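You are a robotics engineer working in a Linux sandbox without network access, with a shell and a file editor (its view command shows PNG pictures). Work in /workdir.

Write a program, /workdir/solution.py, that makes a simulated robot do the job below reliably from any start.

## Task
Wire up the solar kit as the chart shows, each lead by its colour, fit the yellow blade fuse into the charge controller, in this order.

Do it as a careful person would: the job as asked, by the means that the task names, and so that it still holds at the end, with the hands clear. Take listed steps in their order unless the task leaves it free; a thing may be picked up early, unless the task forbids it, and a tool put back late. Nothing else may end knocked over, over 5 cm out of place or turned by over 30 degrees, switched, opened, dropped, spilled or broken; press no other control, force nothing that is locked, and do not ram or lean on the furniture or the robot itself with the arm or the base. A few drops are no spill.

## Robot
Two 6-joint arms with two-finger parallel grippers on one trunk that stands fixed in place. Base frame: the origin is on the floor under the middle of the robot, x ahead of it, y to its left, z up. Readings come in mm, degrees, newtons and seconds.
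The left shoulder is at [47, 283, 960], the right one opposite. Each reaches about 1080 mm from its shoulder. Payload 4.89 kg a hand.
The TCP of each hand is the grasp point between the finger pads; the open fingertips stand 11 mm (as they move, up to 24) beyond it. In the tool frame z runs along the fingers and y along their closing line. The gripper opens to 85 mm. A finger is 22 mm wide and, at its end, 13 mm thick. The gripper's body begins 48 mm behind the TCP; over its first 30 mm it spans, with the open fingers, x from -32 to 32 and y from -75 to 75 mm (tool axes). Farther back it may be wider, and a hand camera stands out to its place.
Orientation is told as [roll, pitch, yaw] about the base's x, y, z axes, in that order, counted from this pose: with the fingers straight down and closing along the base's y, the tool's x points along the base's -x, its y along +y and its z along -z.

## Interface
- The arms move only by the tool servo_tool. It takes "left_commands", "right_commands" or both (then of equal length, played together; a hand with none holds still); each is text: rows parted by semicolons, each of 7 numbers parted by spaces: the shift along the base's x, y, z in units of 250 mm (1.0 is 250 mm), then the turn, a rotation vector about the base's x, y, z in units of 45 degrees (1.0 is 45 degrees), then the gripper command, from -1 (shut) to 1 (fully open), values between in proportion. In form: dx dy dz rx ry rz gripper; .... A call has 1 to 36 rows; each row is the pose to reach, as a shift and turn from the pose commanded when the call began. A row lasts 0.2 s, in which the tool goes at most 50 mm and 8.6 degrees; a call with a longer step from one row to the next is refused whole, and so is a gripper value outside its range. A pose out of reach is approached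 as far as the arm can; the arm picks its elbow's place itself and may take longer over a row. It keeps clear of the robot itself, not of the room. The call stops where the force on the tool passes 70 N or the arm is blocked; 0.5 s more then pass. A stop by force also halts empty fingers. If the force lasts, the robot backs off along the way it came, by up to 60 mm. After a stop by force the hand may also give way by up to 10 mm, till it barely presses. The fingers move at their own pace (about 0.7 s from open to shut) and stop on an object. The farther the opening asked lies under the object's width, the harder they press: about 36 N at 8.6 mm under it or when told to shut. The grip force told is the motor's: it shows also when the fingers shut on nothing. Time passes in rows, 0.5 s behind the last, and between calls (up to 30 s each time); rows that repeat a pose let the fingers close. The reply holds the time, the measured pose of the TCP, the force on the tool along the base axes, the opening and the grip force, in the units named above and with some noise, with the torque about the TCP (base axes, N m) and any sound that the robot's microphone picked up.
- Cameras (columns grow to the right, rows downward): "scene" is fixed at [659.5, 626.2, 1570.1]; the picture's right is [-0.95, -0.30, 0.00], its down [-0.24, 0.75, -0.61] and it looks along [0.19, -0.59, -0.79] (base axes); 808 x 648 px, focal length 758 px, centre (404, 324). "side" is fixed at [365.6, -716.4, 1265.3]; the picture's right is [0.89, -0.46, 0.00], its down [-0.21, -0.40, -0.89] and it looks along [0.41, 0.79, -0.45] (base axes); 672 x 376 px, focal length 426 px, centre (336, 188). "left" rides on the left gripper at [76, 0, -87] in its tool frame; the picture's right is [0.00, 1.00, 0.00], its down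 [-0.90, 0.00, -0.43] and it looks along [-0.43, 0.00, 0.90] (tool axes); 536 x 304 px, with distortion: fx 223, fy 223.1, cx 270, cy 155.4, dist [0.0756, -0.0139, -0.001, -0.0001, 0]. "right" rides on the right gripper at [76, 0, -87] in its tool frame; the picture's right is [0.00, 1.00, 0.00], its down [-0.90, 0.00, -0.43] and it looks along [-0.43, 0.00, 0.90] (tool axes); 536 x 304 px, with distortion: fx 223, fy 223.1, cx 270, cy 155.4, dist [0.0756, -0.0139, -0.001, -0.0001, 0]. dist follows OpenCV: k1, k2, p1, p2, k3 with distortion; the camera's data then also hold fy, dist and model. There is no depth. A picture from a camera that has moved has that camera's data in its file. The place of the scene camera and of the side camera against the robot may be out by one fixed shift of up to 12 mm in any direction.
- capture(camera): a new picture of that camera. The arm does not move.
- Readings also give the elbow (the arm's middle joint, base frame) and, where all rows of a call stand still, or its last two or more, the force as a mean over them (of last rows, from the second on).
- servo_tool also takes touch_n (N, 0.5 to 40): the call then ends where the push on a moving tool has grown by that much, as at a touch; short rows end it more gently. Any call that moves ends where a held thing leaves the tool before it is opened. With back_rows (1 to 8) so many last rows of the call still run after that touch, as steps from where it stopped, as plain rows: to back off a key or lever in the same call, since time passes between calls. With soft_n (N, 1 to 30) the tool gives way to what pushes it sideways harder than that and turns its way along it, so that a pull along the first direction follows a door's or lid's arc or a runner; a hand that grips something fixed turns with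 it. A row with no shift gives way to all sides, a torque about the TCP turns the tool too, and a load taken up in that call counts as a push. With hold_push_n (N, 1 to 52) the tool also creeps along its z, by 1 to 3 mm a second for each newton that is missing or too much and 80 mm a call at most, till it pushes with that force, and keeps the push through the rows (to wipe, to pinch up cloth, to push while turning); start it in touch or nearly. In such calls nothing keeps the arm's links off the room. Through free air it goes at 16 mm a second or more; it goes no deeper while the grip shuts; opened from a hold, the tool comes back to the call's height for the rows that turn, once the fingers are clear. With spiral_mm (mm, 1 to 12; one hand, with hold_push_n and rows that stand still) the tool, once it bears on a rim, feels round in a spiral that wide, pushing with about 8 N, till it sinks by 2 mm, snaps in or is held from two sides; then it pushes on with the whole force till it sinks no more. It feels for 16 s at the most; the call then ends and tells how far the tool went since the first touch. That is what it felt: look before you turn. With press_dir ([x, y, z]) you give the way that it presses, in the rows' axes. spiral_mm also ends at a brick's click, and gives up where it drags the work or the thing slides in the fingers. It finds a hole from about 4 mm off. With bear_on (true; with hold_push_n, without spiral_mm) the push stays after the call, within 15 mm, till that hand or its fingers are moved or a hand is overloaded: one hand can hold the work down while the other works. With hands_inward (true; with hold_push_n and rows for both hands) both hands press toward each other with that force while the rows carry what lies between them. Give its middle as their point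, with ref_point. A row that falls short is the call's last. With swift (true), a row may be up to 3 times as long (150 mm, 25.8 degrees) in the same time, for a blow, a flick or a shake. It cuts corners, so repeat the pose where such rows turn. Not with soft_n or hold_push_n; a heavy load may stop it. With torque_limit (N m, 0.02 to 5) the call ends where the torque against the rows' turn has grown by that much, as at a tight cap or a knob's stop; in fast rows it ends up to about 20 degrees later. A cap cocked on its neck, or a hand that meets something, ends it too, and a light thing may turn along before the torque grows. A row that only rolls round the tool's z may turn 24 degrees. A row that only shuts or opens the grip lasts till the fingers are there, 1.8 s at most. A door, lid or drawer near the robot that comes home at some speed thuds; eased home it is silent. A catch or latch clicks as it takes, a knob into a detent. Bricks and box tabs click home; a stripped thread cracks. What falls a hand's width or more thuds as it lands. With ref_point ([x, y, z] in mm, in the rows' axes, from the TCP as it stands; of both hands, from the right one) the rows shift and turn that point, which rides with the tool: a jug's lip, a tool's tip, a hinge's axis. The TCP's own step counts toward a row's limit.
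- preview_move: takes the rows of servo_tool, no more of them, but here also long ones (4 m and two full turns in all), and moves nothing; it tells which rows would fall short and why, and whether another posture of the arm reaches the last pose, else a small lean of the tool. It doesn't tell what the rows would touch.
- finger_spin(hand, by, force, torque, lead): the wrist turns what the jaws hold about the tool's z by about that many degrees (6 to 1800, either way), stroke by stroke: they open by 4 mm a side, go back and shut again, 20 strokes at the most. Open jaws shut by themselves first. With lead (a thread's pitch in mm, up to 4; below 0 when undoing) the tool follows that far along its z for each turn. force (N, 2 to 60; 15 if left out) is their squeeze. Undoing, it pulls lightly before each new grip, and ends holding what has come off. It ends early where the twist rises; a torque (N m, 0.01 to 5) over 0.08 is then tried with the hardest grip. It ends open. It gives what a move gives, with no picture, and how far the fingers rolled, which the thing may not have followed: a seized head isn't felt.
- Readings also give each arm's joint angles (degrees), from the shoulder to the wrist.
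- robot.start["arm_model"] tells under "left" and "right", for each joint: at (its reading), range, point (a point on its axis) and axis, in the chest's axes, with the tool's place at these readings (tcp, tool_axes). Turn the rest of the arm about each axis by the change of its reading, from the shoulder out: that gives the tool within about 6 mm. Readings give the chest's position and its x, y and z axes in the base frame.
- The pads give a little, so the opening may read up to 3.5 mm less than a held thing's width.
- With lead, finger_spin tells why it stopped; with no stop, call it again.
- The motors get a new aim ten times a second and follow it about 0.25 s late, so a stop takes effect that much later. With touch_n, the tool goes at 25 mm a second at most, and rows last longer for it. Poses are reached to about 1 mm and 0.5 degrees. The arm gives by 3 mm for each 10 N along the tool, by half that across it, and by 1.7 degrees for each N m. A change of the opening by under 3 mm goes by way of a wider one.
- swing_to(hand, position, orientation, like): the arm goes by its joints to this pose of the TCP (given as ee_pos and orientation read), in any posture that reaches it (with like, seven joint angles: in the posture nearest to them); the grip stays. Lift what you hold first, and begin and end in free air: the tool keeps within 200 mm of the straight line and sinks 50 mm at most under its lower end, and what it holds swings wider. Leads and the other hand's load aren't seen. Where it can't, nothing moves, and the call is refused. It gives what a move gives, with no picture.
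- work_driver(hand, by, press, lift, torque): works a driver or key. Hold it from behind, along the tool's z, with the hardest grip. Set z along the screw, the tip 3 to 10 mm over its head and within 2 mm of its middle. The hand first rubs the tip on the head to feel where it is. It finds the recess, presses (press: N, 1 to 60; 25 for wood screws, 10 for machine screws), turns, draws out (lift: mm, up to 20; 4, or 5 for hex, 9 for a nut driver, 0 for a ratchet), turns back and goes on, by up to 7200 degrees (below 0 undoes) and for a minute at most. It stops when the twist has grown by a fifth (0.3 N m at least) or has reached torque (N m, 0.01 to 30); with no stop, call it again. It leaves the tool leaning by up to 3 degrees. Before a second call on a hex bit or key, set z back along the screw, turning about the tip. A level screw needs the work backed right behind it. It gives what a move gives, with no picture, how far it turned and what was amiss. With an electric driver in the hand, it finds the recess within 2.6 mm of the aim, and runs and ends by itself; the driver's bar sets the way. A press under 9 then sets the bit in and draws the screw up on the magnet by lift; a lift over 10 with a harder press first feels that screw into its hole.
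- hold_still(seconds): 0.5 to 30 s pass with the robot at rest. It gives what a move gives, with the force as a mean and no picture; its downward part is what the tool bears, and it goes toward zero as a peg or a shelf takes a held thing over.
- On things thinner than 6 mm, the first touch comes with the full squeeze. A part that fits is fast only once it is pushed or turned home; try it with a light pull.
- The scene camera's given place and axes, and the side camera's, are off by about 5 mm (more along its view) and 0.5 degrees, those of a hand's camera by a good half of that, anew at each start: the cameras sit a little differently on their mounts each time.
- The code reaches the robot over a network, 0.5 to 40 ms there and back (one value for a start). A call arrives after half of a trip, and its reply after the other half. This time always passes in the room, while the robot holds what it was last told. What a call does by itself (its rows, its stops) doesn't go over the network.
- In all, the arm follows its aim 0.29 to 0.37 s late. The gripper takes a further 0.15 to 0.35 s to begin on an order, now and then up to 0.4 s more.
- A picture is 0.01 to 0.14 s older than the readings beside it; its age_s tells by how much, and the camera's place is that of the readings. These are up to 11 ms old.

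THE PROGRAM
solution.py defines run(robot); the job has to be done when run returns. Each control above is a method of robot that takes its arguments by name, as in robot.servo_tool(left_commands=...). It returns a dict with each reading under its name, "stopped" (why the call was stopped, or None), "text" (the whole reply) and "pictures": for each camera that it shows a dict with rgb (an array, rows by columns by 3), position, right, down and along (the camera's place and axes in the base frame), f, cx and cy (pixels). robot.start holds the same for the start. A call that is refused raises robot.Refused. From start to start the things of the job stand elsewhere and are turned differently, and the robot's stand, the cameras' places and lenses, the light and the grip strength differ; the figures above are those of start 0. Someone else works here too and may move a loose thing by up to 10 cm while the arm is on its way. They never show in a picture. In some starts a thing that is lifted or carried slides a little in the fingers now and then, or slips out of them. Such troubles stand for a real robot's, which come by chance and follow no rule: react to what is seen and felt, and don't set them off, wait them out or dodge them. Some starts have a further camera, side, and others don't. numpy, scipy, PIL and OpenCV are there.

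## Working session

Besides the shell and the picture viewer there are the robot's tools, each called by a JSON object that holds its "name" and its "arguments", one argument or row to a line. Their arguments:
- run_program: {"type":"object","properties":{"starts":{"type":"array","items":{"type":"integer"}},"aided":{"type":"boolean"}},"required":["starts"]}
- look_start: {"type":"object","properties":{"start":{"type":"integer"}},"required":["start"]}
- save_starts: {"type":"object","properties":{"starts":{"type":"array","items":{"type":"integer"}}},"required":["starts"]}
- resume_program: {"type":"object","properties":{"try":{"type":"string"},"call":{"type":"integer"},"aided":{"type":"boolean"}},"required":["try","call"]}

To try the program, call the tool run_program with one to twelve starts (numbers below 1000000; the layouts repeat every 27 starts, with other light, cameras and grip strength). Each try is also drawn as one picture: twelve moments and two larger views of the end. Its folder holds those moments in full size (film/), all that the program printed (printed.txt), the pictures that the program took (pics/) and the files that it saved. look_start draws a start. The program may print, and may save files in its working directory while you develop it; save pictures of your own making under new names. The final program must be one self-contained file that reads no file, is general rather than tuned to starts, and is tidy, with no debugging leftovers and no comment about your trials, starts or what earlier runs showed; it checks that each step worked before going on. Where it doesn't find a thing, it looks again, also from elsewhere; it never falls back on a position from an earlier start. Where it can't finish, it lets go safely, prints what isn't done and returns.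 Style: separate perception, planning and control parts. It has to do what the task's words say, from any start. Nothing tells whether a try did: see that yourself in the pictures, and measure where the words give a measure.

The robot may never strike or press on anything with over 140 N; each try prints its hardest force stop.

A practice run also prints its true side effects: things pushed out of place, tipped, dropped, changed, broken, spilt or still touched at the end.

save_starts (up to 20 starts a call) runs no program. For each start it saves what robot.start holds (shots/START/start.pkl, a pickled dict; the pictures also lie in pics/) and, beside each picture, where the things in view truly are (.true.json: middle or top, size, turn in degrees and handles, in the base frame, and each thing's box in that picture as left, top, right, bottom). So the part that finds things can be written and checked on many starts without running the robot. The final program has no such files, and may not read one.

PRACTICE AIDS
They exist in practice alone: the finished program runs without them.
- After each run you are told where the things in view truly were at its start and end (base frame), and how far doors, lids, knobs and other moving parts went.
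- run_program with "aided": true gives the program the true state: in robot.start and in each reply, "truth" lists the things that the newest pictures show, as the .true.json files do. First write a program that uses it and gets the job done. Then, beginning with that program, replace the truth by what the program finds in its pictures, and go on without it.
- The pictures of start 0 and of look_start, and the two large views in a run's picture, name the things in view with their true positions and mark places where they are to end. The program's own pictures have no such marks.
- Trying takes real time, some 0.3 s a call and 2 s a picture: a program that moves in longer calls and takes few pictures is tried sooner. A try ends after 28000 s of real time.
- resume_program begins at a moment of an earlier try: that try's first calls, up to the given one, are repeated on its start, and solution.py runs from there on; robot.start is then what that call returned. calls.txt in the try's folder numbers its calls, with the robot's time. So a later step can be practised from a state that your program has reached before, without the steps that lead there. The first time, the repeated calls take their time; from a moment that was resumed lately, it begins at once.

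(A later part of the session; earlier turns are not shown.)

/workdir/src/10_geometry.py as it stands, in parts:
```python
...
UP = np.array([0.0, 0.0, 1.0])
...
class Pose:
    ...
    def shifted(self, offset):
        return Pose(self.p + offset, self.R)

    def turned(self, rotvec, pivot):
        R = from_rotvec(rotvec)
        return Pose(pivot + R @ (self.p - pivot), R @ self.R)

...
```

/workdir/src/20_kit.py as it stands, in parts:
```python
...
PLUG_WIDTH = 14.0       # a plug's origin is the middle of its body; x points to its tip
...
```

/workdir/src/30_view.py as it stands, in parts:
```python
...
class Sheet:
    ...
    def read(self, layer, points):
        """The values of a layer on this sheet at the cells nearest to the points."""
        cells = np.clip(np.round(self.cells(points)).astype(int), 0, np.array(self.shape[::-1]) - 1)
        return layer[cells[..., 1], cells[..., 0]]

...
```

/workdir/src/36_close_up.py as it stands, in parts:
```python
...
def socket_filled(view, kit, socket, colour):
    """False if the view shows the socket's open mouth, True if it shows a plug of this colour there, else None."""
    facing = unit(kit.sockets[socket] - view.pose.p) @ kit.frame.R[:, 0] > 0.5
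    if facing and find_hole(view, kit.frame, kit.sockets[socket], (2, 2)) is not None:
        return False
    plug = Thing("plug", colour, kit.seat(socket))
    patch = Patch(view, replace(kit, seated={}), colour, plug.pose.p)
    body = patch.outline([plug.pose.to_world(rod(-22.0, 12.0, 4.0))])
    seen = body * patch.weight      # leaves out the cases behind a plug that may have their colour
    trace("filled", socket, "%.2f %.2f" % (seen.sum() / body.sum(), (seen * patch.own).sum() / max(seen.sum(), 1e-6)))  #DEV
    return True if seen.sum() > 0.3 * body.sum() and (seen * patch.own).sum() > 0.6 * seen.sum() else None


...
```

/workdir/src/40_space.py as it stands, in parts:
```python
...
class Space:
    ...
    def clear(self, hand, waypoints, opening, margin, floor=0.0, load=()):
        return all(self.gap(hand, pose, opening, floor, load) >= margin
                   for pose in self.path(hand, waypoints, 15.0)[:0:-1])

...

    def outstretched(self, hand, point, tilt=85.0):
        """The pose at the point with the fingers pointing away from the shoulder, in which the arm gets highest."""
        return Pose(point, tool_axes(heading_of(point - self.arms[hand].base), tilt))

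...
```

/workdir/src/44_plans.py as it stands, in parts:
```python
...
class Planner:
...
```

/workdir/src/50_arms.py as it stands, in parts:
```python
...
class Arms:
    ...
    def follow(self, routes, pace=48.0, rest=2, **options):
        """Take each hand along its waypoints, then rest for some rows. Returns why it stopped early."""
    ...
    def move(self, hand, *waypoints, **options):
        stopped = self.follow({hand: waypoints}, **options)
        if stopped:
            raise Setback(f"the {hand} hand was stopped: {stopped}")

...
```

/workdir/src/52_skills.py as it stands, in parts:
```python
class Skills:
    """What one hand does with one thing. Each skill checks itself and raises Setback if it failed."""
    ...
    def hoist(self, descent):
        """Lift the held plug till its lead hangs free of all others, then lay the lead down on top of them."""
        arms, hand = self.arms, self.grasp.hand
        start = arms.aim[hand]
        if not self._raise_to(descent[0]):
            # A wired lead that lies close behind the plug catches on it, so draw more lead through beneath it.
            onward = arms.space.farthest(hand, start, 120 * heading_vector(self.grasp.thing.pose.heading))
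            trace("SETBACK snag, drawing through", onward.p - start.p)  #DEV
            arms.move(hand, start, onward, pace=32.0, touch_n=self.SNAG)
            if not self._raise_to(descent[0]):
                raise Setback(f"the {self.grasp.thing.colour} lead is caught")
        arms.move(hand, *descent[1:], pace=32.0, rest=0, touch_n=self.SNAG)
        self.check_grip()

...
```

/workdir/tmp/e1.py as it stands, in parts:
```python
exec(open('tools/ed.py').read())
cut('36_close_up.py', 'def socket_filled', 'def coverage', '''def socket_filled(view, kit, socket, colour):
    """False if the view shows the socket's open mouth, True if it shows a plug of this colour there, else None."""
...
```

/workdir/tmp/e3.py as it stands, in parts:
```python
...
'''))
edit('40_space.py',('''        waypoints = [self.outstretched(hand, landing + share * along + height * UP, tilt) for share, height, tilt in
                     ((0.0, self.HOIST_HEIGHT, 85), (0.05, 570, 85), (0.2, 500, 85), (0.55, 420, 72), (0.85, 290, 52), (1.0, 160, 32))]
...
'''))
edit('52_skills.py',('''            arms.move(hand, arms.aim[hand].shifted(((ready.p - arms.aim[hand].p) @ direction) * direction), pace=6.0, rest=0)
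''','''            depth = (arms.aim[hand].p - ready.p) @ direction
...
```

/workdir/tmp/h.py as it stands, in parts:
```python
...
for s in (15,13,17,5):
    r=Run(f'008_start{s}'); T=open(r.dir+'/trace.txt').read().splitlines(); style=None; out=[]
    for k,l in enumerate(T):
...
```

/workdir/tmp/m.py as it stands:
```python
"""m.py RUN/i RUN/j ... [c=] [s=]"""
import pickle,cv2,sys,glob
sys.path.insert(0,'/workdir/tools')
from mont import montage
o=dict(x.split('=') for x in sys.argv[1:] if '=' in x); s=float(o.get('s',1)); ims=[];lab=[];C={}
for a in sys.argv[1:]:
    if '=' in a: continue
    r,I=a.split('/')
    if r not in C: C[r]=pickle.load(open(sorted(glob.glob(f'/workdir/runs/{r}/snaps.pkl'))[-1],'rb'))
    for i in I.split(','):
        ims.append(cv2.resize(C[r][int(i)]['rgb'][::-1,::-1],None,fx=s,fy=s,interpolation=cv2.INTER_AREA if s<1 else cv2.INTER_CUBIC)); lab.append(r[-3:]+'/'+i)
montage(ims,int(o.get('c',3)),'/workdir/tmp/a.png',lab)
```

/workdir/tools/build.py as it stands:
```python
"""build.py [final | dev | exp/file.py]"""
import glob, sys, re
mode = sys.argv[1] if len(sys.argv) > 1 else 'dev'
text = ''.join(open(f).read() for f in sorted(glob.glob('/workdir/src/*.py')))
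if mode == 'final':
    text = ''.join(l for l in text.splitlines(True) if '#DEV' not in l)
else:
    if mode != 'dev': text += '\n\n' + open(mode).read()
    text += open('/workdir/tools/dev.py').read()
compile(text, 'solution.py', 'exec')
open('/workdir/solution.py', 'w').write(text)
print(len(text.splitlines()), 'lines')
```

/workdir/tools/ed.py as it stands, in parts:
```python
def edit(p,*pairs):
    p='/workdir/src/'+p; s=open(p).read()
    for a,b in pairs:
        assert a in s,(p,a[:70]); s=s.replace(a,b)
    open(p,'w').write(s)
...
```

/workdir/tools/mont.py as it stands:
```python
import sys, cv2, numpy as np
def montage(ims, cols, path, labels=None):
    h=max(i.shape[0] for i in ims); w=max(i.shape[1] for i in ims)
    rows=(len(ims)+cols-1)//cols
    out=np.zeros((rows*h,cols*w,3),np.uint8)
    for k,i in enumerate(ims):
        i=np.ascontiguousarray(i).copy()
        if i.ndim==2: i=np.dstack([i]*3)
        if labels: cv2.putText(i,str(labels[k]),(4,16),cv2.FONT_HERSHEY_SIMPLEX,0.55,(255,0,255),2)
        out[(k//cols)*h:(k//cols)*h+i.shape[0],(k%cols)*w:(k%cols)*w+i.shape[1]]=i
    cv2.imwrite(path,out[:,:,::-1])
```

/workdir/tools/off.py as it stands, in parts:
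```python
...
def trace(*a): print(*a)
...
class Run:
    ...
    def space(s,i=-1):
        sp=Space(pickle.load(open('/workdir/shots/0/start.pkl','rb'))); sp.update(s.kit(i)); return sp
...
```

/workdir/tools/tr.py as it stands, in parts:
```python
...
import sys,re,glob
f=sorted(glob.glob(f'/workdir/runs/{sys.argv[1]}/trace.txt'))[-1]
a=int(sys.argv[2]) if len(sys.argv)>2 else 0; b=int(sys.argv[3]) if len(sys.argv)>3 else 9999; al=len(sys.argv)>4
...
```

```bash
cd /workdir && cat > tmp/e2.py <<'EOF'
exec(open('tools/ed.py').read())
edit('36_close_up.py', ('seen.sum() > 0.3 * body.sum()', 'seen.sum() > 0.22 * body.sum()'))
edit('40_space.py', ('''    def outstretched(''', '''    def tipped(self, hand, start, held):
        """A pose a little higher, in which the held plug's tail points down as steeply as the hand can manage."""
        plug = start @ held
        poses = (start.turned(-angle * plug.R[:, 1], plug.p).shifted(45 * UP) for angle in (55, 40, 25))
        return next((pose for pose in poses if self.clear(hand, [start, pose], PLUG_WIDTH, 1.0)), start)

    def outstretched('''))
edit('52_skills.py', ('''            # A wired lead that lies close behind the plug catches on it, so draw more lead through beneath it.
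''', '''            # A wired lead rides on the plug's tail: draw more lead through beneath it, and tip it off.
'''), ('''            arms.move(hand, start, onward, pace=32.0, touch_n=self.SNAG)
''', '''            arms.move(hand, start, onward, arms.space.tipped(hand, onward, self.held), pace=32.0, touch_n=self.SNAG)
'''))
EOF
python3 tmp/e2.py && sed -i "s/    for i in I.split(','):/    for i in I.split(','):\n        if isinstance(C[r][int(i)]['rgb'],bytes): C[r][int(i)]['rgb']=cv2.imdecode(np.frombuffer(C[r][int(i)]['rgb'],np.uint8),1)/; s/import pickle,cv2,sys,glob/import pickle,cv2,sys,glob,numpy as np/" tmp/m.py && cat > exp/pull.py <<'EOF'
# experiment: provoke a snag (carry over a wired lead) and pull seated plugs out again, to test the recovery
Planner.WRAP = -20.0
_let_go = Skills.let_go
PULL = {("fan", "fan"): True, ("lamp", "lamp"): False, ("controller", "battery"): False}
def let_go(self):
    socket = next((s for s in PULL if s in self.kit.seated), None)
    lead_done = socket and list(self.kit.seated.values()).count(self.kit.seated[socket]) == 2
    last = list(self.kit.seated)[-1] if self.kit.seated else None
    if last is not None and list(self.kit.seated.values()).count(self.kit.seated[last]) == 2 and last[1] in PORTS_LEFT and self.grasp.thing.colour == self.kit.seated[last]:
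        loud = PORTS_LEFT.pop(last[1]); hand = self.grasp.hand
        trace("PULLING OUT", last)
        self.arms.follow({hand: [self.arms.aim[hand].shifted(-45 * self.kit.frame.R[:, 0])]}, pace=8.0)
        self.arms.heard_pop &= loud
    _let_go(self)
PORTS_LEFT = {"panel": True, "lamp": False, "fan": False}
Skills.let_go = let_go
EOF
python3 - <<'EOF'
p='/workdir/exp/pull.py'; s=open(p).read()
import re
s=s.replace('PULL = {("fan", "fan"): True, ("lamp", "lamp"): False, ("controller", "battery"): False}\n','')
s=s.replace('    socket = next((s for s in PULL if s in self.kit.seated), None)\n    lead_done = socket and list(self.kit.seated.values()).count(self.kit.seated[socket]) == 2\n','')
s=s.replace('PORTS_LEFT = {"panel": True, "lamp": False, "fan": False}','PORTS_LEFT = {"panel": True, "lamp": False, "battery": False}')
open(p,'w').write(s)
EOF
python3 tools/build.py exp/pull.py
```

```text
2519 lines
```

{"name": "run_program", "arguments": {
  "starts": [2018,2065,2086,2030],
  "aided": true
}}

```text
start 2018: the program ran to its end; ended at 1413 s after 440 calls; force stops 0; side effects: none; picture: runs/024_start2018/film.png
truly, at the start (base frame, mm): yellow kit lead middle [709.0, -357.0, 743.0]; yellow barrel plug middle [707.0, -195.0, 747.0], turned 86.0 degrees; yellow barrel plug middle [750.0, -200.0, 747.0], turned 68.0 degrees; red kit lead middle [728.0, -221.0, 744.0]; red barrel plug middle [773.0, -68.0, 747.0], turned 58.0 degrees; red barrel plug middle [814.0, -85.0, 747.0], turned 71.0 degrees; white kit lead middle [575.0, 254.0, 738.0]; white barrel plug middle [622.0, 100.0, 747.0], turned -139.0 degrees; white barrel plug middle [662.0, 118.0, 747.0], turned -166.0 degrees; blue kit lead middle [786.0, 252.0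, 743.0]; blue barrel plug middle [723.0, 103.0, 747.0], turned 91.0 degrees; blue barrel plug middle [765.0, 92.0, 747.0], turned 71.0 degrees; yellow blade fuse middle [843.0, 55.0, 744.0], turned -100.0 degrees; charge controller middle [941.0, 0.0, 779.0], turned -90.0 degrees; fuse rest middle [707.0, -19.0, 748.0], turned -89.0 degrees
truly, at the end (base frame, mm): yellow kit lead middle [738.0, 206.0, 754.0]; yellow barrel plug middle [866.0, 25.0, 775.0], turned 19.0 degrees; yellow barrel plug middle [866.0, 385.0, 775.0], turned 162.0 degrees; red kit lead middle [710.0, 130.0, 758.0]; red barrel plug middle [866.0, 215.0, 775.0], turned 143.0 degrees; red barrel plug middle [866.0, 75.0, 775.0], turned 63.0 degrees; white kit lead middle [713.0, -164.0, 763.0]; white barrel plug middle [865.0, -220.0, 775.0], turned 89.0 degrees; white barrel plug middle [866.0, -75.0, 775.0], turned 90.0 degrees; blue kit lead middle [763.0, -202.0, 752.0]; blue barrel plug middle [866.0, -25.0, 775.0], turned 9.0 degrees; blue barrel plug middle [865.0, -375.0, 775.0], turned -3.0 degrees; yellow blade fuse middle [925.0, -1.0, 823.0], turned 90.0 degrees; charge controller middle [941.0, 0.0, 779.0], turned -90.0 degrees
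Setback: the yellow plug has come out of the panel
Setback: the fingers shut to 1.6 mm on the red plug
Setback: the white plug has come out of the controller
Setback: the red plug has come out of the battery
Done: the kit is wired and the fuse is fitted.
real 2424 s, cpu 207 s, 408 MB, 115 pics

start 2065: the program ran to its end; ended at 1234 s after 379 calls; force stops 0; side effects: none; picture: runs/024_start2065/film.png
truly, at the start (base frame, mm): yellow kit lead middle [591.0, -203.0, 741.0]; yellow barrel plug middle [643.0, -49.0, 747.0], turned -24.0 degrees; yellow barrel plug middle [682.0, -69.0, 747.0], turned -14.0 degrees; red kit lead middle [798.0, -206.0, 743.0]; red barrel plug middle [779.0, -45.0, 747.0], turned 117.0 degrees; red barrel plug middle [823.0, -46.0, 747.0], turned 66.0 degrees; white kit lead middle [598.0, 291.0, 742.0]; white barrel plug middle [625.0, 131.0, 747.0], turned 162.0 degrees; white barrel plug middle [667.0, 144.0, 747.0], turned 159.0 degrees; blue kit lead middle [801.0, 399.0, 743.0]; blue barrel plug middle [761.0, 258.0, 747.0], turned 56.0 degrees; blue barrel plug middle [798.0, 235.0, 747.0], turned 61.0 degrees; yellow blade fuse middle [846.0, 107.0, 744.0], turned 42.0 degrees; charge controller middle [941.0, 100.0, 779.0], turned -90.0 degrees; fuse rest middle [742.0, 97.0, 748.0], turned -109.0 degrees
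truly, at the end (base frame, mm): yellow kit lead middle [741.0, 306.0, 756.0]; yellow barrel plug middle [866.0, 125.0, 775.0], turned 36.0 degrees; yellow barrel plug middle [866.0, 485.0, 775.0], turned -101.0 degrees; red kit lead middle [710.0, 241.0, 765.0]; red barrel plug middle [866.0, 175.0, 775.0], turned 17.0 degrees; red barrel plug middle [866.0, 315.0, 775.0], turned -68.0 degrees; white kit lead middle [711.0, -32.0, 759.0]; white barrel plug middle [866.0, -120.0, 775.0], turned -35.0 degrees; white barrel plug middle [866.0, 25.0, 775.0], turned 112.0 degrees; blue kit lead middle [750.0, -103.0, 761.0]; blue barrel plug middle [866.0, 75.0, 775.0], turned 142.0 degrees; blue barrel plug middle [865.0, -275.0, 774.0], turned 89.0 degrees; yellow blade fuse middle [925.0, 100.0, 823.0], turned 90.0 degrees; charge controller middle [941.0, 100.0, 779.0], turned -90.0 degrees
Setback: the yellow plug has come out of the panel
Setback: the white plug has come out of the lamp
Setback: the red plug has come out of the battery
Done: the kit is wired and the fuse is fitted.
real 2099 s, cpu 162 s, 395 MB, 104 pics

start 2086: the program ran to its end; ended at 1356 s after 412 calls; force stops 0; side effects: none; picture: runs/024_start2086/film.png
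truly, at the start (base frame, mm): yellow kit lead middle [565.0, -379.0, 734.0]; yellow barrel plug middle [612.0, -225.0, 747.0], turned -50.0 degrees; yellow barrel plug middle [651.0, -244.0, 747.0], turned -18.0 degrees; red kit lead middle [706.0, -401.0, 743.0]; red barrel plug middle [771.0, -252.0, 747.0], turned 86.0 degrees; red barrel plug middle [809.0, -275.0, 747.0], turned 35.0 degrees; white kit lead middle [616.0, 192.0, 743.0]; white barrel plug middle [629.0, 30.0, 747.0], turned 110.0 degrees; white barrel plug middle [672.0, 40.0, 747.0], turned 97.0 degrees; blue kit lead middle [775.0, 237.0, 743.0]; blue barrel plug middle [761.0, 75.0, 747.0], turned 110.0 degrees; blue barrel plug middle [805.0, 77.0, 747.0], turned 89.0 degrees; yellow blade fuse middle [713.0, -68.0, 744.0], turned 85.0 degrees; charge controller middle [941.0, -100.0, 779.0], turned -90.0 degrees; fuse rest middle [813.0, -93.0, 748.0], turned -105.0 degrees
truly, at the end (base frame, mm): yellow kit lead middle [764.0, 102.0, 754.0]; yellow barrel plug middle [865.0, -75.0, 774.0], turned 16.0 degrees; yellow barrel plug middle [866.0, 285.0, 775.0], turned 164.0 degrees; red kit lead middle [709.0, 58.0, 752.0]; red barrel plug middle [866.0, 115.0, 774.0], turned -6.0 degrees; red barrel plug middle [866.0, -25.0, 774.0], turned -16.0 degrees; white kit lead middle [713.0, -247.0, 767.0]; white barrel plug middle [866.0, -320.0, 775.0], turned 124.0 degrees; white barrel plug middle [866.0, -175.0, 775.0], turned -43.0 degrees; blue kit lead middle [751.0, -298.0, 752.0]; blue barrel plug middle [865.0, -125.0, 774.0], turned 170.0 degrees; blue barrel plug middle [866.0, -475.0, 775.0], turned -139.0 degrees; yellow blade fuse middle [925.0, -101.0, 823.0], turned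 90.0 degrees; charge controller middle [941.0, -100.0, 779.0], turned -90.0 degrees
Setback: the yellow plug has come out of the panel
Setback: the white plug has come out of the lamp
Setback: the red plug has come out of the controller
Done: the kit is wired and the fuse is fitted.
real 2302 s, cpu 170 s, 395 MB, 112 pics

start 2030: the program ran to its end; ended at 1622 s after 505 calls; force stops 0; side effects: none; picture: runs/024_start2030/film.png
truly, at the start (base frame, mm): yellow kit lead middle [724.0, -324.0, 744.0]; yellow barrel plug middle [640.0, -184.0, 747.0], turned -60.0 degrees; yellow barrel plug middle [683.0, -168.0, 747.0], turned -66.0 degrees; red kit lead middle [731.0, -271.0, 744.0]; red barrel plug middle [795.0, -122.0, 747.0], turned 20.0 degrees; red barrel plug middle [833.0, -144.0, 747.0], turned 0.0 degrees; white kit lead middle [615.0, 179.0, 743.0]; white barrel plug middle [638.0, 18.0, 747.0], turned 116.0 degrees; white barrel plug middle [680.0, 31.0, 747.0], turned 103.0 degrees; blue kit lead middle [790.0, 364.0, 743.0]; blue barrel plug middle [790.0, 216.0, 747.0], turned 75.0 degrees; blue barrel plug middle [832.0, 205.0, 747.0], turned 78.0 degrees; yellow blade fuse middle [802.0, 100.0, 744.0], turned 35.0 degrees; charge controller middle [941.0, 0.0, 779.0], turned -90.0 degrees
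truly, at the end (base frame, mm): yellow kit lead middle [761.0, 204.0, 752.0]; yellow barrel plug middle [866.0, 25.0, 775.0], turned 2.0 degrees; yellow barrel plug middle [865.0, 385.0, 775.0], turned 152.0 degrees; red kit lead middle [723.0, 107.0, 755.0]; red barrel plug middle [866.0, 215.0, 775.0], turned 89.0 degrees; red barrel plug middle [865.0, 75.0, 776.0], turned -91.0 degrees; white kit lead middle [716.0, -132.0, 753.0]; white barrel plug middle [866.0, -220.0, 775.0], turned -90.0 degrees; white barrel plug middle [865.0, -75.0, 774.0], turned 175.0 degrees; blue kit lead middle [815.0, -209.0, 756.0]; blue barrel plug middle [866.0, -375.0, 776.0], turned 93.0 degrees; blue barrel plug middle [865.0, -25.0, 776.0], turned -18.0 degrees; yellow blade fuse middle [925.0, 0.0, 823.0], turned 90.0 degrees; charge controller middle [941.0, 0.0, 779.0], turned -90.0 degrees
Setback: the yellow plug has come out of the panel
Setback: the fingers shut to 19.3 mm on the blue plug
Setback: the fingers shut to 19.1 mm on the blue plug
Setback: the fingers shut to 19.6 mm on the blue plug
Setback: the fingers shut to 19.6 mm on the blue plug
Setback: the white plug has come out of the lamp
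Setback: the red plug has come out of the controller
Setback: the fingers shut to 19.6 mm on the blue plug
Done: the kit is wired and the fuse is fitted.
real 2733 s, cpu 294 s, 463 MB, 127 pics
```

```bash
cd /workdir; cat > tools/pl.py <<'EOF'
"""pl.py RUN : plans, setbacks and picture numbers of a run"""
import sys,glob,re
for d in sorted(glob.glob(f'/workdir/runs/{sys.argv[1]}')):
    print(d.split('/')[-1]); pic=None; t=''
    for l in open(d+'/trace.txt'):
        m=re.match(r'#(\d+) pic (\d+)',l)
        if m: pic=m.group(2)
        m=re.match(r'#(\d+) t(\d+)',l)
        if m: t='#%s t%s'%m.groups()
        if re.match(r'\s+(plan|SETBACK|order|PULLING)',l):
            l=re.sub(r'\s+',' ',l.replace('array','').replace(', None','').replace("'",'')).replace('( ','(').replace('[ ','[').replace('. ',' ')
            l=re.sub(r'(\d)\.\d(?!\d)',r'\1',l)
            print(t,'p%s'%pic,l[:150])
EOF
python3 tools/pl.py 024_start2030
```

```text
024_start2030
#49 t123 p24  plan yellow fuse [805 96 744] (carry, fuse, 13, left, (0, 0, 15, 0, 0, 14, 1), (([910 , 58, 810]), 40)) 
#69 t163 p30  order panel None 
#72 t183 p31  plan yellow plug [641 -184 747 ] (fit, plug, 4, right, (0, 0, 25, 0, -2, 14, 1), (controller, panel), ([645, 346, 1405 ])) 
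#92 t300 p34  plan yellow plug [644 291 747 ] (fit, plug, 1, left, (0, 0, 25, 0, -2, 14, 1), (panel, panel)) 
#107 t338 p36  PULLING OUT (panel, panel) 
#113 t353 p38  SETBACK not seated (panel, panel) 
#124 t377 p43  plan yellow plug [828 387 747 ] (fit, plug, 6, left, (0, 0, 25, 0, -2, 14, 4), (panel, panel)) 
#146 t425 p49  order fan None 
#149 t444 p50  plan blue plug [789 216 747 ] (carry, plug, 13, left, (0, 0, 15, 0, 0, 14, 1), (([730, 316, 747 ]), -4)) 
#164 t485 p52  plan blue plug [832 206 747 ] (carry, plug, 19, left, (90, 0, 25, 0, -1, 12, 7), (([756, 406, 747 ]), -4)) 
#179 t523 p54  plan blue plug [734 281 747.] (carry, plug, 19, left, (270, 0, 25, 0, -1, 12, 7), (([805, 280, 747 ]), 0)) 
#196 t574 p57  plan blue plug [806 282 747 ] (fit, plug, 11, right, (0, 12, 35, 0, -7, 14, 1), (controller, fan), ([703, -493, 1405 ])) 
#206 t608 p58  SETBACK the fingers shut to 19 mm on the blue plug 
#208 t618 p59  plan blue plug [806 285 747 ] (carry, plug, 17, left, (180, 0, -15, 0, 0, 14, 1), (([756, 460, 747 ]), 0)) 
#216 t647 p60  SETBACK the fingers shut to 19 mm on the blue plug 
#217 t654 p61  plan blue plug [806 284 747 ] (carry, plug, 19, left, (270, 0, 25, 0, -1, 12, 7), (([730, 334, 747 ]), 0)) 
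#232 t699 p63  plan blue plug [713 318 747 ] (carry, plug, 13, left, (0, 0, 15, 0, 0, 14, 1), (([805, 293, 747 ]), 0)) 
#241 t731 p64  SETBACK the fingers shut to 19 mm on the blue plug 
#242 t735 p65  plan blue plug [713 318 747 ] (carry, plug, 17, left, (180, 0, 15, 0, 0, 14, 1), (([780, 218, 747 ]), -39)) 
#251 t765 p66  SETBACK the fingers shut to 19 mm on the blue plug 
#255 t773 p70  order battery None 
#258 t790 p71  plan red plug [795 -121 747 ] (fit, plug, 0, right, (0, 0, 25, 0, -2, 14, 1), (battery, battery), ([704 , -253, 1405 ])) 
#275 t884 p74  plan red plug [707 -226 747 ] (fit, plug, 0, right, (0, 0, 25, 0, -2, 14, 1), (controller, battery)) 
#291 t927 p76  PULLING OUT (controller, battery) 
#298 t940 p80  order lamp None 
#302 t956 p81  plan white plug [636 18 747 ] (carry, plug, 19, left, (90, 0, 25, 0, -1, 12, 7), (([730, 93, 747 ]), 0)) 
#317 t1009 p83  plan white plug [657 21 747 ] (fit, plug, 1, right, (0, 0, 25, 0, -2, 14, 1), (controller, lamp), ([688, -538, 1405 ])) 
#338 t1137 p86  plan white plug [675 -511 747 ] (fit, plug, 0, right, (0, 0, 25, 0, -2, 14, 1), (lamp, lamp)) 
#353 t1177 p88  PULLING OUT (lamp, lamp) 
#359 t1190 p90  SETBACK not seated (lamp, lamp) 
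#364 t1203 p92  SETBACK not seated (controller, battery) 
#370 t1213 p95  plan red plug [824 90 747 ] (fit, plug, 3, left, (0, 12, 25, 0, -2, 14, 1), (controller, battery)) 
#392 t1268 p99  plan white plug [859 -236 747 ] (fit, plug, 14, right, (0, 12, 25, 0, -7, 7, 1), (lamp, lamp)) 
#414 t1320 p105  order fan None 
#417 t1335 p106  plan blue plug [740 392 747 ] (fit, plug, 15, left, (0, 0, 25, 0, -2, 14, 4), (controller, fan), ([643, -343, 1405 ])) 
#438 t1462 p109  plan blue plug [668 -315 747 ] (fit, plug, 0, right, (0, 0, 25, 0, -2, 14, 1), (fan, fan)) 
#447 t1482 p110  SETBACK the fingers shut to 19 mm on the blue plug 
#448 t1488 p111  plan blue plug [670 -312 747 ] (fit, plug, 14, right, (0, 0, 25, 0, -2, 14, 1), (fan, fan)) 
#483 t1573 p121  plan yellow fuse [912 57 810] (fit, fuse, 4, left, (180, 0, -55, 0, -4, 12, 0)) 
```

```bash
cd /workdir && python3 tmp/m.py 024_start2030/50,52,54,57,59,61,63,65,109 c=3 s=0.9; grep -n "sight\|pinch>grip\|touch short" runs/024_start2030/trace.txt | awk -F: '$1>215 && $1<420' | grep -v "sight \[\]" | grep "blue\|grip\|touch" | cut -c1-200 | sed 's/array//g; s/do>wire>_carry_out>//' | head -50
```

```text
234:    sight [('blue plug', ([790.5, 215.7, 747. ]), -102, 0.86, 0.49), ('blue plug', ([833.2, 204.6, 747. ]), -103, 0.83, 0.15)]
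242:    sight [('blue plug', ([790.1, 216.6, 747. ]), -104, 0.86, 0.96), ('blue plug', ([832.8, 205.6, 747. ]), -104, 0.87, 0.85)]
253:    sight [('blue plug', ([789.7, 216.5, 747. ]), -104, 0.91, 1.41), ('blue plug', ([832.6, 205.8, 747. ]), -104, 0.9, 1.26)]
261:#156 t466.8 do>_carry_out>pinch>grip L [791.2, 222.6, 768.0] [0, -15, -104] F [-0.5, -0.2, 0.9] o 14.3 g34 
271:    sight [('blue plug', ([832.5, 206.1, 747. ]), -104, 0.89, 1.34)]
279:#171 t501.6 do>_carry_out>pinch>grip L [821.9, 209.0, 774.5] [0, -25, -14] F [0.6, -0.6, -0.1] o 28.0 g35 
289:    sight [('blue plug', ([734., 281., 747.]), -47, 0.91, 1.02), ('blue plug', ([749.2, 405.2, 747. ]), 6, 0.8, 1.37)]
297:#186 t552.0 do>_carry_out>pinch>grip L [742.5, 289.5, 774.1] [0, -25, -137] F [1.1, 1.0, 2.9] o 28.0 g35 
307:    sight [('blue plug', ([807.2, 280.5, 747. ]), 3, 0.9, 0.86), ('blue plug', ([745. , 393.9, 747. ]), 22, 0.8, 1.36)]
310:    sight [('blue plug', ([806.5, 282.6, 747. ]), 2, 0.85, 1.35), ('blue plug', ([744.6, 395.2, 747. ]), 22, 0.78, 1.05)]
319:#204 t605.3 do>_carry_out>pinch>grip R [785.6, 279.2, 767.0] [0, -35, 14] F [-0.6, -0.3, 0.5] o 19.3 g34 
326:    sight [('blue plug', ([806.6, 285.1, 747. ]), 13, 0.84, 1.34), ('blue plug', ([744.6, 395.3, 747. ]), 23, 0.79, 1.07)]
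333:#214 t644.5 do>_carry_out>pinch>grip L [800.8, 283.0, 767.8] [0, 15, -167] F [-0.5, 0.1, 0.1] o 19.1 g35 
339:    sight [('blue plug', ([806.9, 284.6, 747. ]), 13, 0.84, 1.35), ('blue plug', ([744.9, 394.9, 747. ]), 23, 0.79, 1.07)]
347:#224 t680.6 do>_carry_out>pinch>grip L [805.0, 296.0, 774.2] [0, -25, -78] F [-0.1, 0.5, 3.1] o 28.4 g34 
357:    sight [('blue plug', ([713.5, 318.6, 747. ]), -58, 0.85, 1.35), ('blue plug', ([740.1, 392.7, 747. ]), 26, 0.79, 1.32)]
365:#239 t727.9 do>_carry_out>pinch>grip L [709.7, 324.7, 767.4] [0, -15, -58] F [-0.1, 0.6, -0.9] o 19.6 g35 
371:    sight [('blue plug', ([713.7, 318.7, 747. ]), -59, 0.87, 1.35), ('blue plug', ([740.1, 392.5, 747. ]), 25, 0.8, 1.27)]
379:#249 t761.6 do>_carry_out>pinch>grip L [716.9, 313.7, 768.2] [0, -15, 121] F [0.1, 0.5, 0.2] o 19.6 g35 
415:#264 t805.8 do>_carry_out>pinch>grip R [790.1, -133.0, 768.4] [0, -25, 61] F [-0.7, 0.9, 0.7] o 13.9 g35 
```

View /workdir/tmp/a.png

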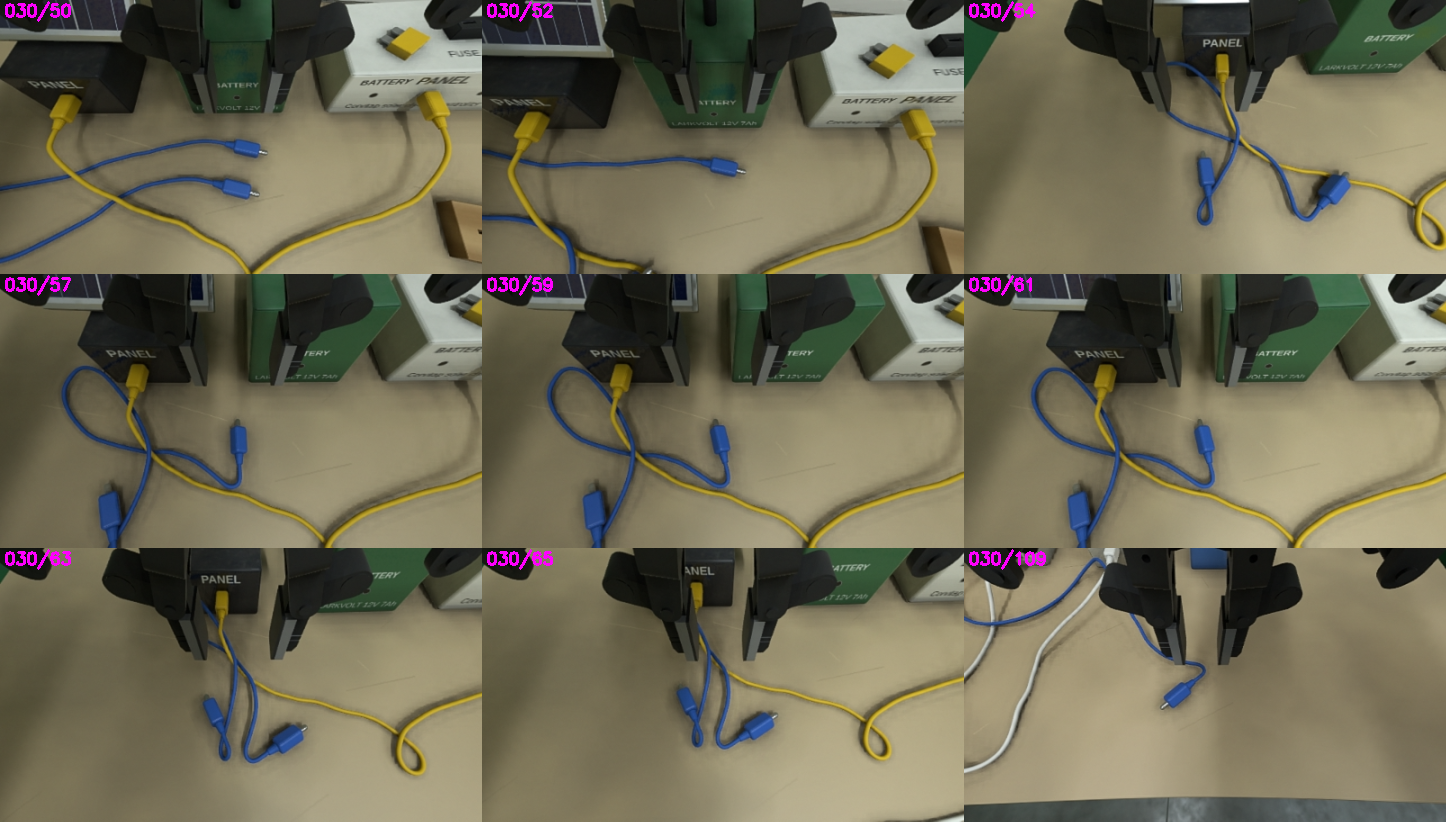

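```bash
cd /workdir && for r in 016 017 023 024; do python3 tools/pl.py "${r}_*" | awk '/^0/{n=$1} /plan .* plug/{ if (p) {print "      ->", $0; p=0}; if (($0 ~ /carry|slide/) && $0 !~ /140[45]/) {print n, $0; p=1} }' | cut -c1-170; done | grep -v "^024_start2030" | sed 's/plan //; s/_start/ /' | head -70; cat src/42_grasps.py | sed -n 1,134p
```

```text
016 101 #142 t515 p47  yellow plug [707 -195 746] (carry, plug, 13, right, (0, 0, 15, 0, 0, 14, 1), (([704, -195, 746]), 0)) 
      -> #157 t552 p49  yellow plug [707 -194 746] (fit, plug, 1, left, (0, 0, 25, 0, -2, 14, 1), (controller, panel), ([782 , 465, 1404])) 
016 102 #145 t537 p47  yellow plug [634 -274 746] (carry, plug, 13, right, (0, 0, 15, 0, 0, 14, 1), (([630 , -274, 746]), 12)) 
      -> #160 t577 p49  yellow plug [634 -270 746] (fit, plug, 9, left, (0, 0, 25, -10, -2, 14, 1), (controller, panel), ([779 , 394, 1404])) 
016 81 #134 t401 p45  yellow plug [674 -146 746] (carry, plug, 22, right, (270, 0, 25, 0, -7, 12, 4), (([629, -146, 746]), 0)) 
      -> #149 t442 p47  yellow plug [628 -141 746] (fit, plug, 0, left, (0, 0, 25, 0, -2, 14, 1), (controller, panel), ([704, 544 , 1404])) 
016 81 #219 t742 p63  red plug [800 -129 746] (carry, plug, 19, right, (270, 0, 25, 0, -1, 12, 7), (([779, -129, 746]), 24)) 
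      -> #234 t781 p65  red plug [782 -128 746] (fit, plug, 1, left, (0, 0, 25, 0, -2, 14, 1), (controller, battery), ([689, 589 , 1404])) 
016 98 #139 t479 p47  blue plug [756 129 746] (carry, plug, 22, left, (90, 0, 38, 0, -1, 12, 6), (([705, 179, 746]), 0)) 
      -> #153 t534 p49  blue plug [742 129 746] (fit, plug, 1, right, (0, 0, 25, 0, -2, 14, 1), (controller, fan), ([704, -495, 1404])) 
017 433 #71 t172 p31  blue plug [810 189 747] (carry, plug, 15, left, (0, 0, 30, 0, 0, 14, 1), (([804, 189, 747]), 0)) 
      -> #86 t212 p33  blue plug [806 189 747] (fit, plug, 4, right, (0, 12, 25, 0, -2, 14, 1), (controller, fan), ([704, -445, 1405])) 
017 863 #228 t799 p65  white plug [691 86 746] (carry, plug, 16, right, (180, 0, 15, 0, 0, 14, 1), (([629, 36, 746]), -11)) 
      -> #245 t853 p67  white plug [630 35 746] (fit, plug, 1, right, (0, 0, 25, 0, -2, 14, 1), (controller, lamp), ([689, -539, 1404])) 
023 2018 #145 t593 p47  yellow plug [706 -195 747 ] (carry, plug, 13, right, (0, 0, 15, 0, 0, 14, 1), (([653, -120, 747 ]), 0)) 
      -> #157 t635 p49  yellow plug [667 -151 747 ] (fit, plug, 1, left, (0, 0, 25, 0, -2, 14, 1), (controller, panel), ([782, 495 , 1405 ])) 
024 2018 #145 t524 p47  yellow plug [706 -195 747 ] (carry, plug, 13, right, (0, 0, 15, 0, 0, 14, 1), (([803, -271, 747 ]), 0)) 
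      -> #160 t563 p49  yellow plug [804 -271 747 ] (carry, plug, 13, right, (0, 0, 15, 0, 0, 14, 1), (([703, -221, 747 ]), -1)) 
024 2018 #160 t563 p49  yellow plug [804 -271 747 ] (carry, plug, 13, right, (0, 0, 15, 0, 0, 14, 1), (([703, -221, 747 ]), -1)) 
      -> #174 t600 p51  yellow plug [706 -222 747 ] (fit, plug, 1, left, (0, 0, 25, 0, -2, 14, 1), (controller, panel), ([781, 495 , 1405 ])) 
      -> #164 t485 p52  blue plug [832 206 747 ] (carry, plug, 19, left, (90, 0, 25, 0, -1, 12, 7), (([756, 406, 747 ]), -4)) 
      -> #179 t523 p54  blue plug [734 281 747.] (carry, plug, 19, left, (270, 0, 25, 0, -1, 12, 7), (([805, 280, 747 ]), 0)) 
      -> #196 t574 p57  blue plug [806 282 747 ] (fit, plug, 11, right, (0, 12, 35, 0, -7, 14, 1), (controller, fan), ([703, -493, 1405 ])) 
      -> #217 t654 p61  blue plug [806 284 747 ] (carry, plug, 19, left, (270, 0, 25, 0, -1, 12, 7), (([730, 334, 747 ]), 0)) 
      -> #232 t699 p63  blue plug [713 318 747 ] (carry, plug, 13, left, (0, 0, 15, 0, 0, 14, 1), (([805, 293, 747 ]), 0)) 
      -> #242 t735 p65  blue plug [713 318 747 ] (carry, plug, 17, left, (180, 0, 15, 0, 0, 14, 1), (([780, 218, 747 ]), -39)) 
      -> #258 t790 p71  red plug [795 -121 747 ] (fit, plug, 0, right, (0, 0, 25, 0, -2, 14, 1), (battery, battery), ([704 , -253, 1405 ])) 
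      -> #317 t1009 p83  white plug [657 21 747 ] (fit, plug, 1, right, (0, 0, 25, 0, -2, 14, 1), (controller, lamp), ([688, -538, 1405 ])) 


# --- Grasps ---------------------------------------------------------------------------

class Style(NamedTuple):
    """How the hand sits on a thing that lies flat."""
    spin: float      # the hand's heading less the thing's: a multiple of 90
    skew: float      # further spin, which the closing fingers pass on to the thing
    tilt: float
    roll: float
    along: float     # how far ahead of the thing's middle the fingertips are, in the hand's heading
    spare: float     # opening beyond the thing's width
    rise: float      # the fingertips' height over the surface

    @property
    def height(self):
        """The height on the thing's side from which the pads bite."""
        return self.rise + (self.spare / 2 + 13) * abs(math.sin(math.radians(self.roll)))


def styles(highest, **options):
    """The combinations of the options, each given as {value: cost}, as (cost, style)."""
    choices = itertools.product(*(options[name].items() for name in Style._fields))
    priced = [(sum(cost for _, cost in choice), Style(*(value for value, _ in choice))) for choice in choices]
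    return sorted((cost, style) for cost, style in priced
                  if style.height <= highest and not (style.roll and (abs(style.tilt) > 25 or abs(style.along) > 2)))


def end_on_styles(over, half_width):
    """Pinches on a thing's two ends, above what sticks out of them; they need no room at its sides."""
    priced = styles(99, spin={90: 6, 270: 6}, skew={0: 0}, tilt={25: 0, 15: 1, 38: 2}, roll={0: 0},
                    along={-1: 0, -4: 1, -7: 3}, spare={12: 0}, rise={0: 0})

    def rise(style):
        tilt = math.radians(style.tilt)
        return over - max(11 * math.cos(tilt) - style.along - half_width, 0) * math.tan(tilt)

    return [(cost, style._replace(rise=max(rise(style), 2.0))) for cost, style in priced]


HIGHEST_BITE = {"plug": 7.0, "fuse": 5.0, "rest": 10.0, "lead": 5.0}
PLUGGING_STYLES = styles(5.5, spin={0: 0}, skew={0: 0, 12: 3, -12: 3, 24: 12, -24: 12},
                         tilt={25: 0, 15: 2, 35: 3, 5: 5}, roll={0: 0, 10: 8, -10: 8}, along={-2: 0, -7: 4, 2: 5},
                         spare={14: 0, 7: 4}, rise={1.5: 0, 4.6: 4})
FITTING_STYLES = styles(1.0, spin={180: 0}, skew={0: 0}, tilt={-55: 0, -48: 2}, roll={0: 0}, along={-4: 0},
                        spare={12: 0, 8: 3}, rise={0.8: 0})
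MOVING_STYLES = {
    "plug": sorted(end_on_styles(11.0, 3.7) + styles(
        5.5, spin={0: 0, 180: 2}, skew={0: 0, 20: 5, -20: 5}, tilt={15: 0, 30: 2, 0: 1, -15: 2, -30: 4},
        roll={0: 0, 10: 5, -10: 5}, along={0: 0, -12: 4, 12: 4}, spare={14: 0, 7: 4}, rise={1.5: 0, 4.6: 4})),
    "fuse": sorted(end_on_styles(5.6, 11.0) + styles(
        4.6, spin={0: 0, 180: 0}, skew={0: 0}, tilt={15: 0, 30: 2, 0: 1, -15: 1, -30: 3},
        roll={0: 0, 8: 5, -8: 5}, along={0: 0, -8: 3, 8: 3}, spare={14: 0, 8: 3}, rise={1.2: 0, 4.5: 6})),
    "rest": styles(9, spin={0: 0, 90: 0, 180: 0, 270: 0}, skew={0: 0}, tilt={10: 0, 25: 1, -10: 1, -25: 3}, roll={0: 0},
                   along={0: 0, -14: 3, 14: 3}, spare={14: 0, 8: 3}, rise={6.5: 0}),
    "lead": styles(1, spin={0: 0, 180: 0}, skew={0: 0, 20: 3, -20: 3}, tilt={0: 0, 15: 1, -15: 1, 30: 4, -30: 4},
                   roll={0: 0}, along={0: 0}, spare={14: 0, 8: 2}, rise={0.0: 0}),
}


def backed_off(pose, height=HOVER_HEIGHT):
    """The pose drawn back along the fingers till it is about that much higher."""
    return pose.shifted(-pose.R[:, 2] * height / max(-pose.R[2, 2], 0.8))


@dataclass
class Grasp:
    hand: str
    thing: Thing
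    style: Style

    def __post_init__(self):
        self.width = self.thing.size[0 if self.style.spin % 180 else 1]
        self.opening = self.width + self.style.spare
        self.pose = self._tool_pose(self.style)

    def resembles(self, other):
        """Whether the two grasps are alike enough to fail for the same reason."""
        return ((self.thing.name, self.style.spin) == (other.thing.name, other.style.spin)
                and self.thing.distance(other.thing.pose.p) < 15)

    def held(self):
        """The thing's pose in the tool frame, once the fingers have shut and squared it."""
        square = self.style._replace(skew=0, roll=0, rise=self.style.height)
        return self._tool_pose(square).inverse() @ self.thing.pose

    def _tool_pose(self, style):
        pose = self.thing.pose
        axes = tool_axes(pose.heading + style.spin + style.skew, style.tilt, style.roll)
        pinch = pose.p + style.along * heading_vector(pose.heading + style.spin)
        drop = 11 * abs(axes[2, 0]) + (self.opening / 2 + 13) * abs(axes[2, 1])
        tip = vec(*pinch[:2], self.thing.underside + style.rise + drop)
        across = unit(axes[:, 1] * vec(1, 1, 0))
        tip += across * ((pinch + 3 * UP - tip) @ axes[:, 1]) / (across @ axes[:, 1])
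        return Pose(tip - fingertip_reach(self.width) * axes[:, 2], axes)

    def crowding(self, clutter):
        """The cost of what lies where the fingertips land, and where they sweep as they shut."""
        def filled(layer, inner, outer, below):
            x, y, back = np.meshgrid(np.linspace(-11, 11, 8), np.linspace(inner, outer, 6), (0, 10))
            strip = np.column_stack([x.ravel(), y.ravel(), fingertip_reach(self.width) - back.ravel()])
            points = self.pose.to_world(np.vstack([strip, strip * vec(1, -1, 1)]))
            low = points[:, 2] - self.thing.underside < below
            return min(1.0, 16 * (clutter.sheet.read(layer, points) * low).mean())

        side, inner, outer = self.width / 2, self.opening / 2, self.opening / 2 + 13.5
        landing, sweep = (2, 6) if self.style.rise > 4 else (8, 22) if self.thing.kind != "lead" else (30, 30)
        return (45 * filled(clutter.raised, side, outer, 19) + landing * filled(clutter.flat, inner, outer, 9)
                + sweep * filled(clutter.flat, side, inner, 12))


def can_enter(space, hand, pose, opening, margin=2.0):
    """Whether the hand can come down along its fingers to this pose."""
    return all(space.gap(hand, backed_off(pose, share * HOVER_HEIGHT), opening, -1.0) >= margin
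               for share in (0.0, 1.0, 0.25, 0.5, 0.75))


def grasps_by_cost(space, thing, priced_styles, hands, more_cost, limit):
    """The grasps that the hands can make, cheapest first, as (cost, grasp)."""
    hands = sorted(hands, key=lambda hand: abs(space.arms[hand].base[1] - thing.pose.p[1]))
    margin = 2.0 if thing.underside < space.frame.p[2] + 30 else 0.3
    waiting = []
    for number, (cost, style) in enumerate([*priced_styles, (limit, None)]):
        while waiting and waiting[0][0] <= min(cost, limit):
            total, _, grasp = heapq.heappop(waiting)
            yield total, grasp
        if cost >= limit:
            return
        for rank, hand in enumerate(hands):
            grasp = Grasp(hand, thing, style)
            if can_enter(space, hand, grasp.pose, grasp.opening, margin):
                tight = max(0.0, 6 - space.gap(hand, grasp.pose, grasp.opening, -1.0))
                heapq.heappush(waiting, (cost + rank + tight + more_cost(grasp), (number, rank), grasp))
```

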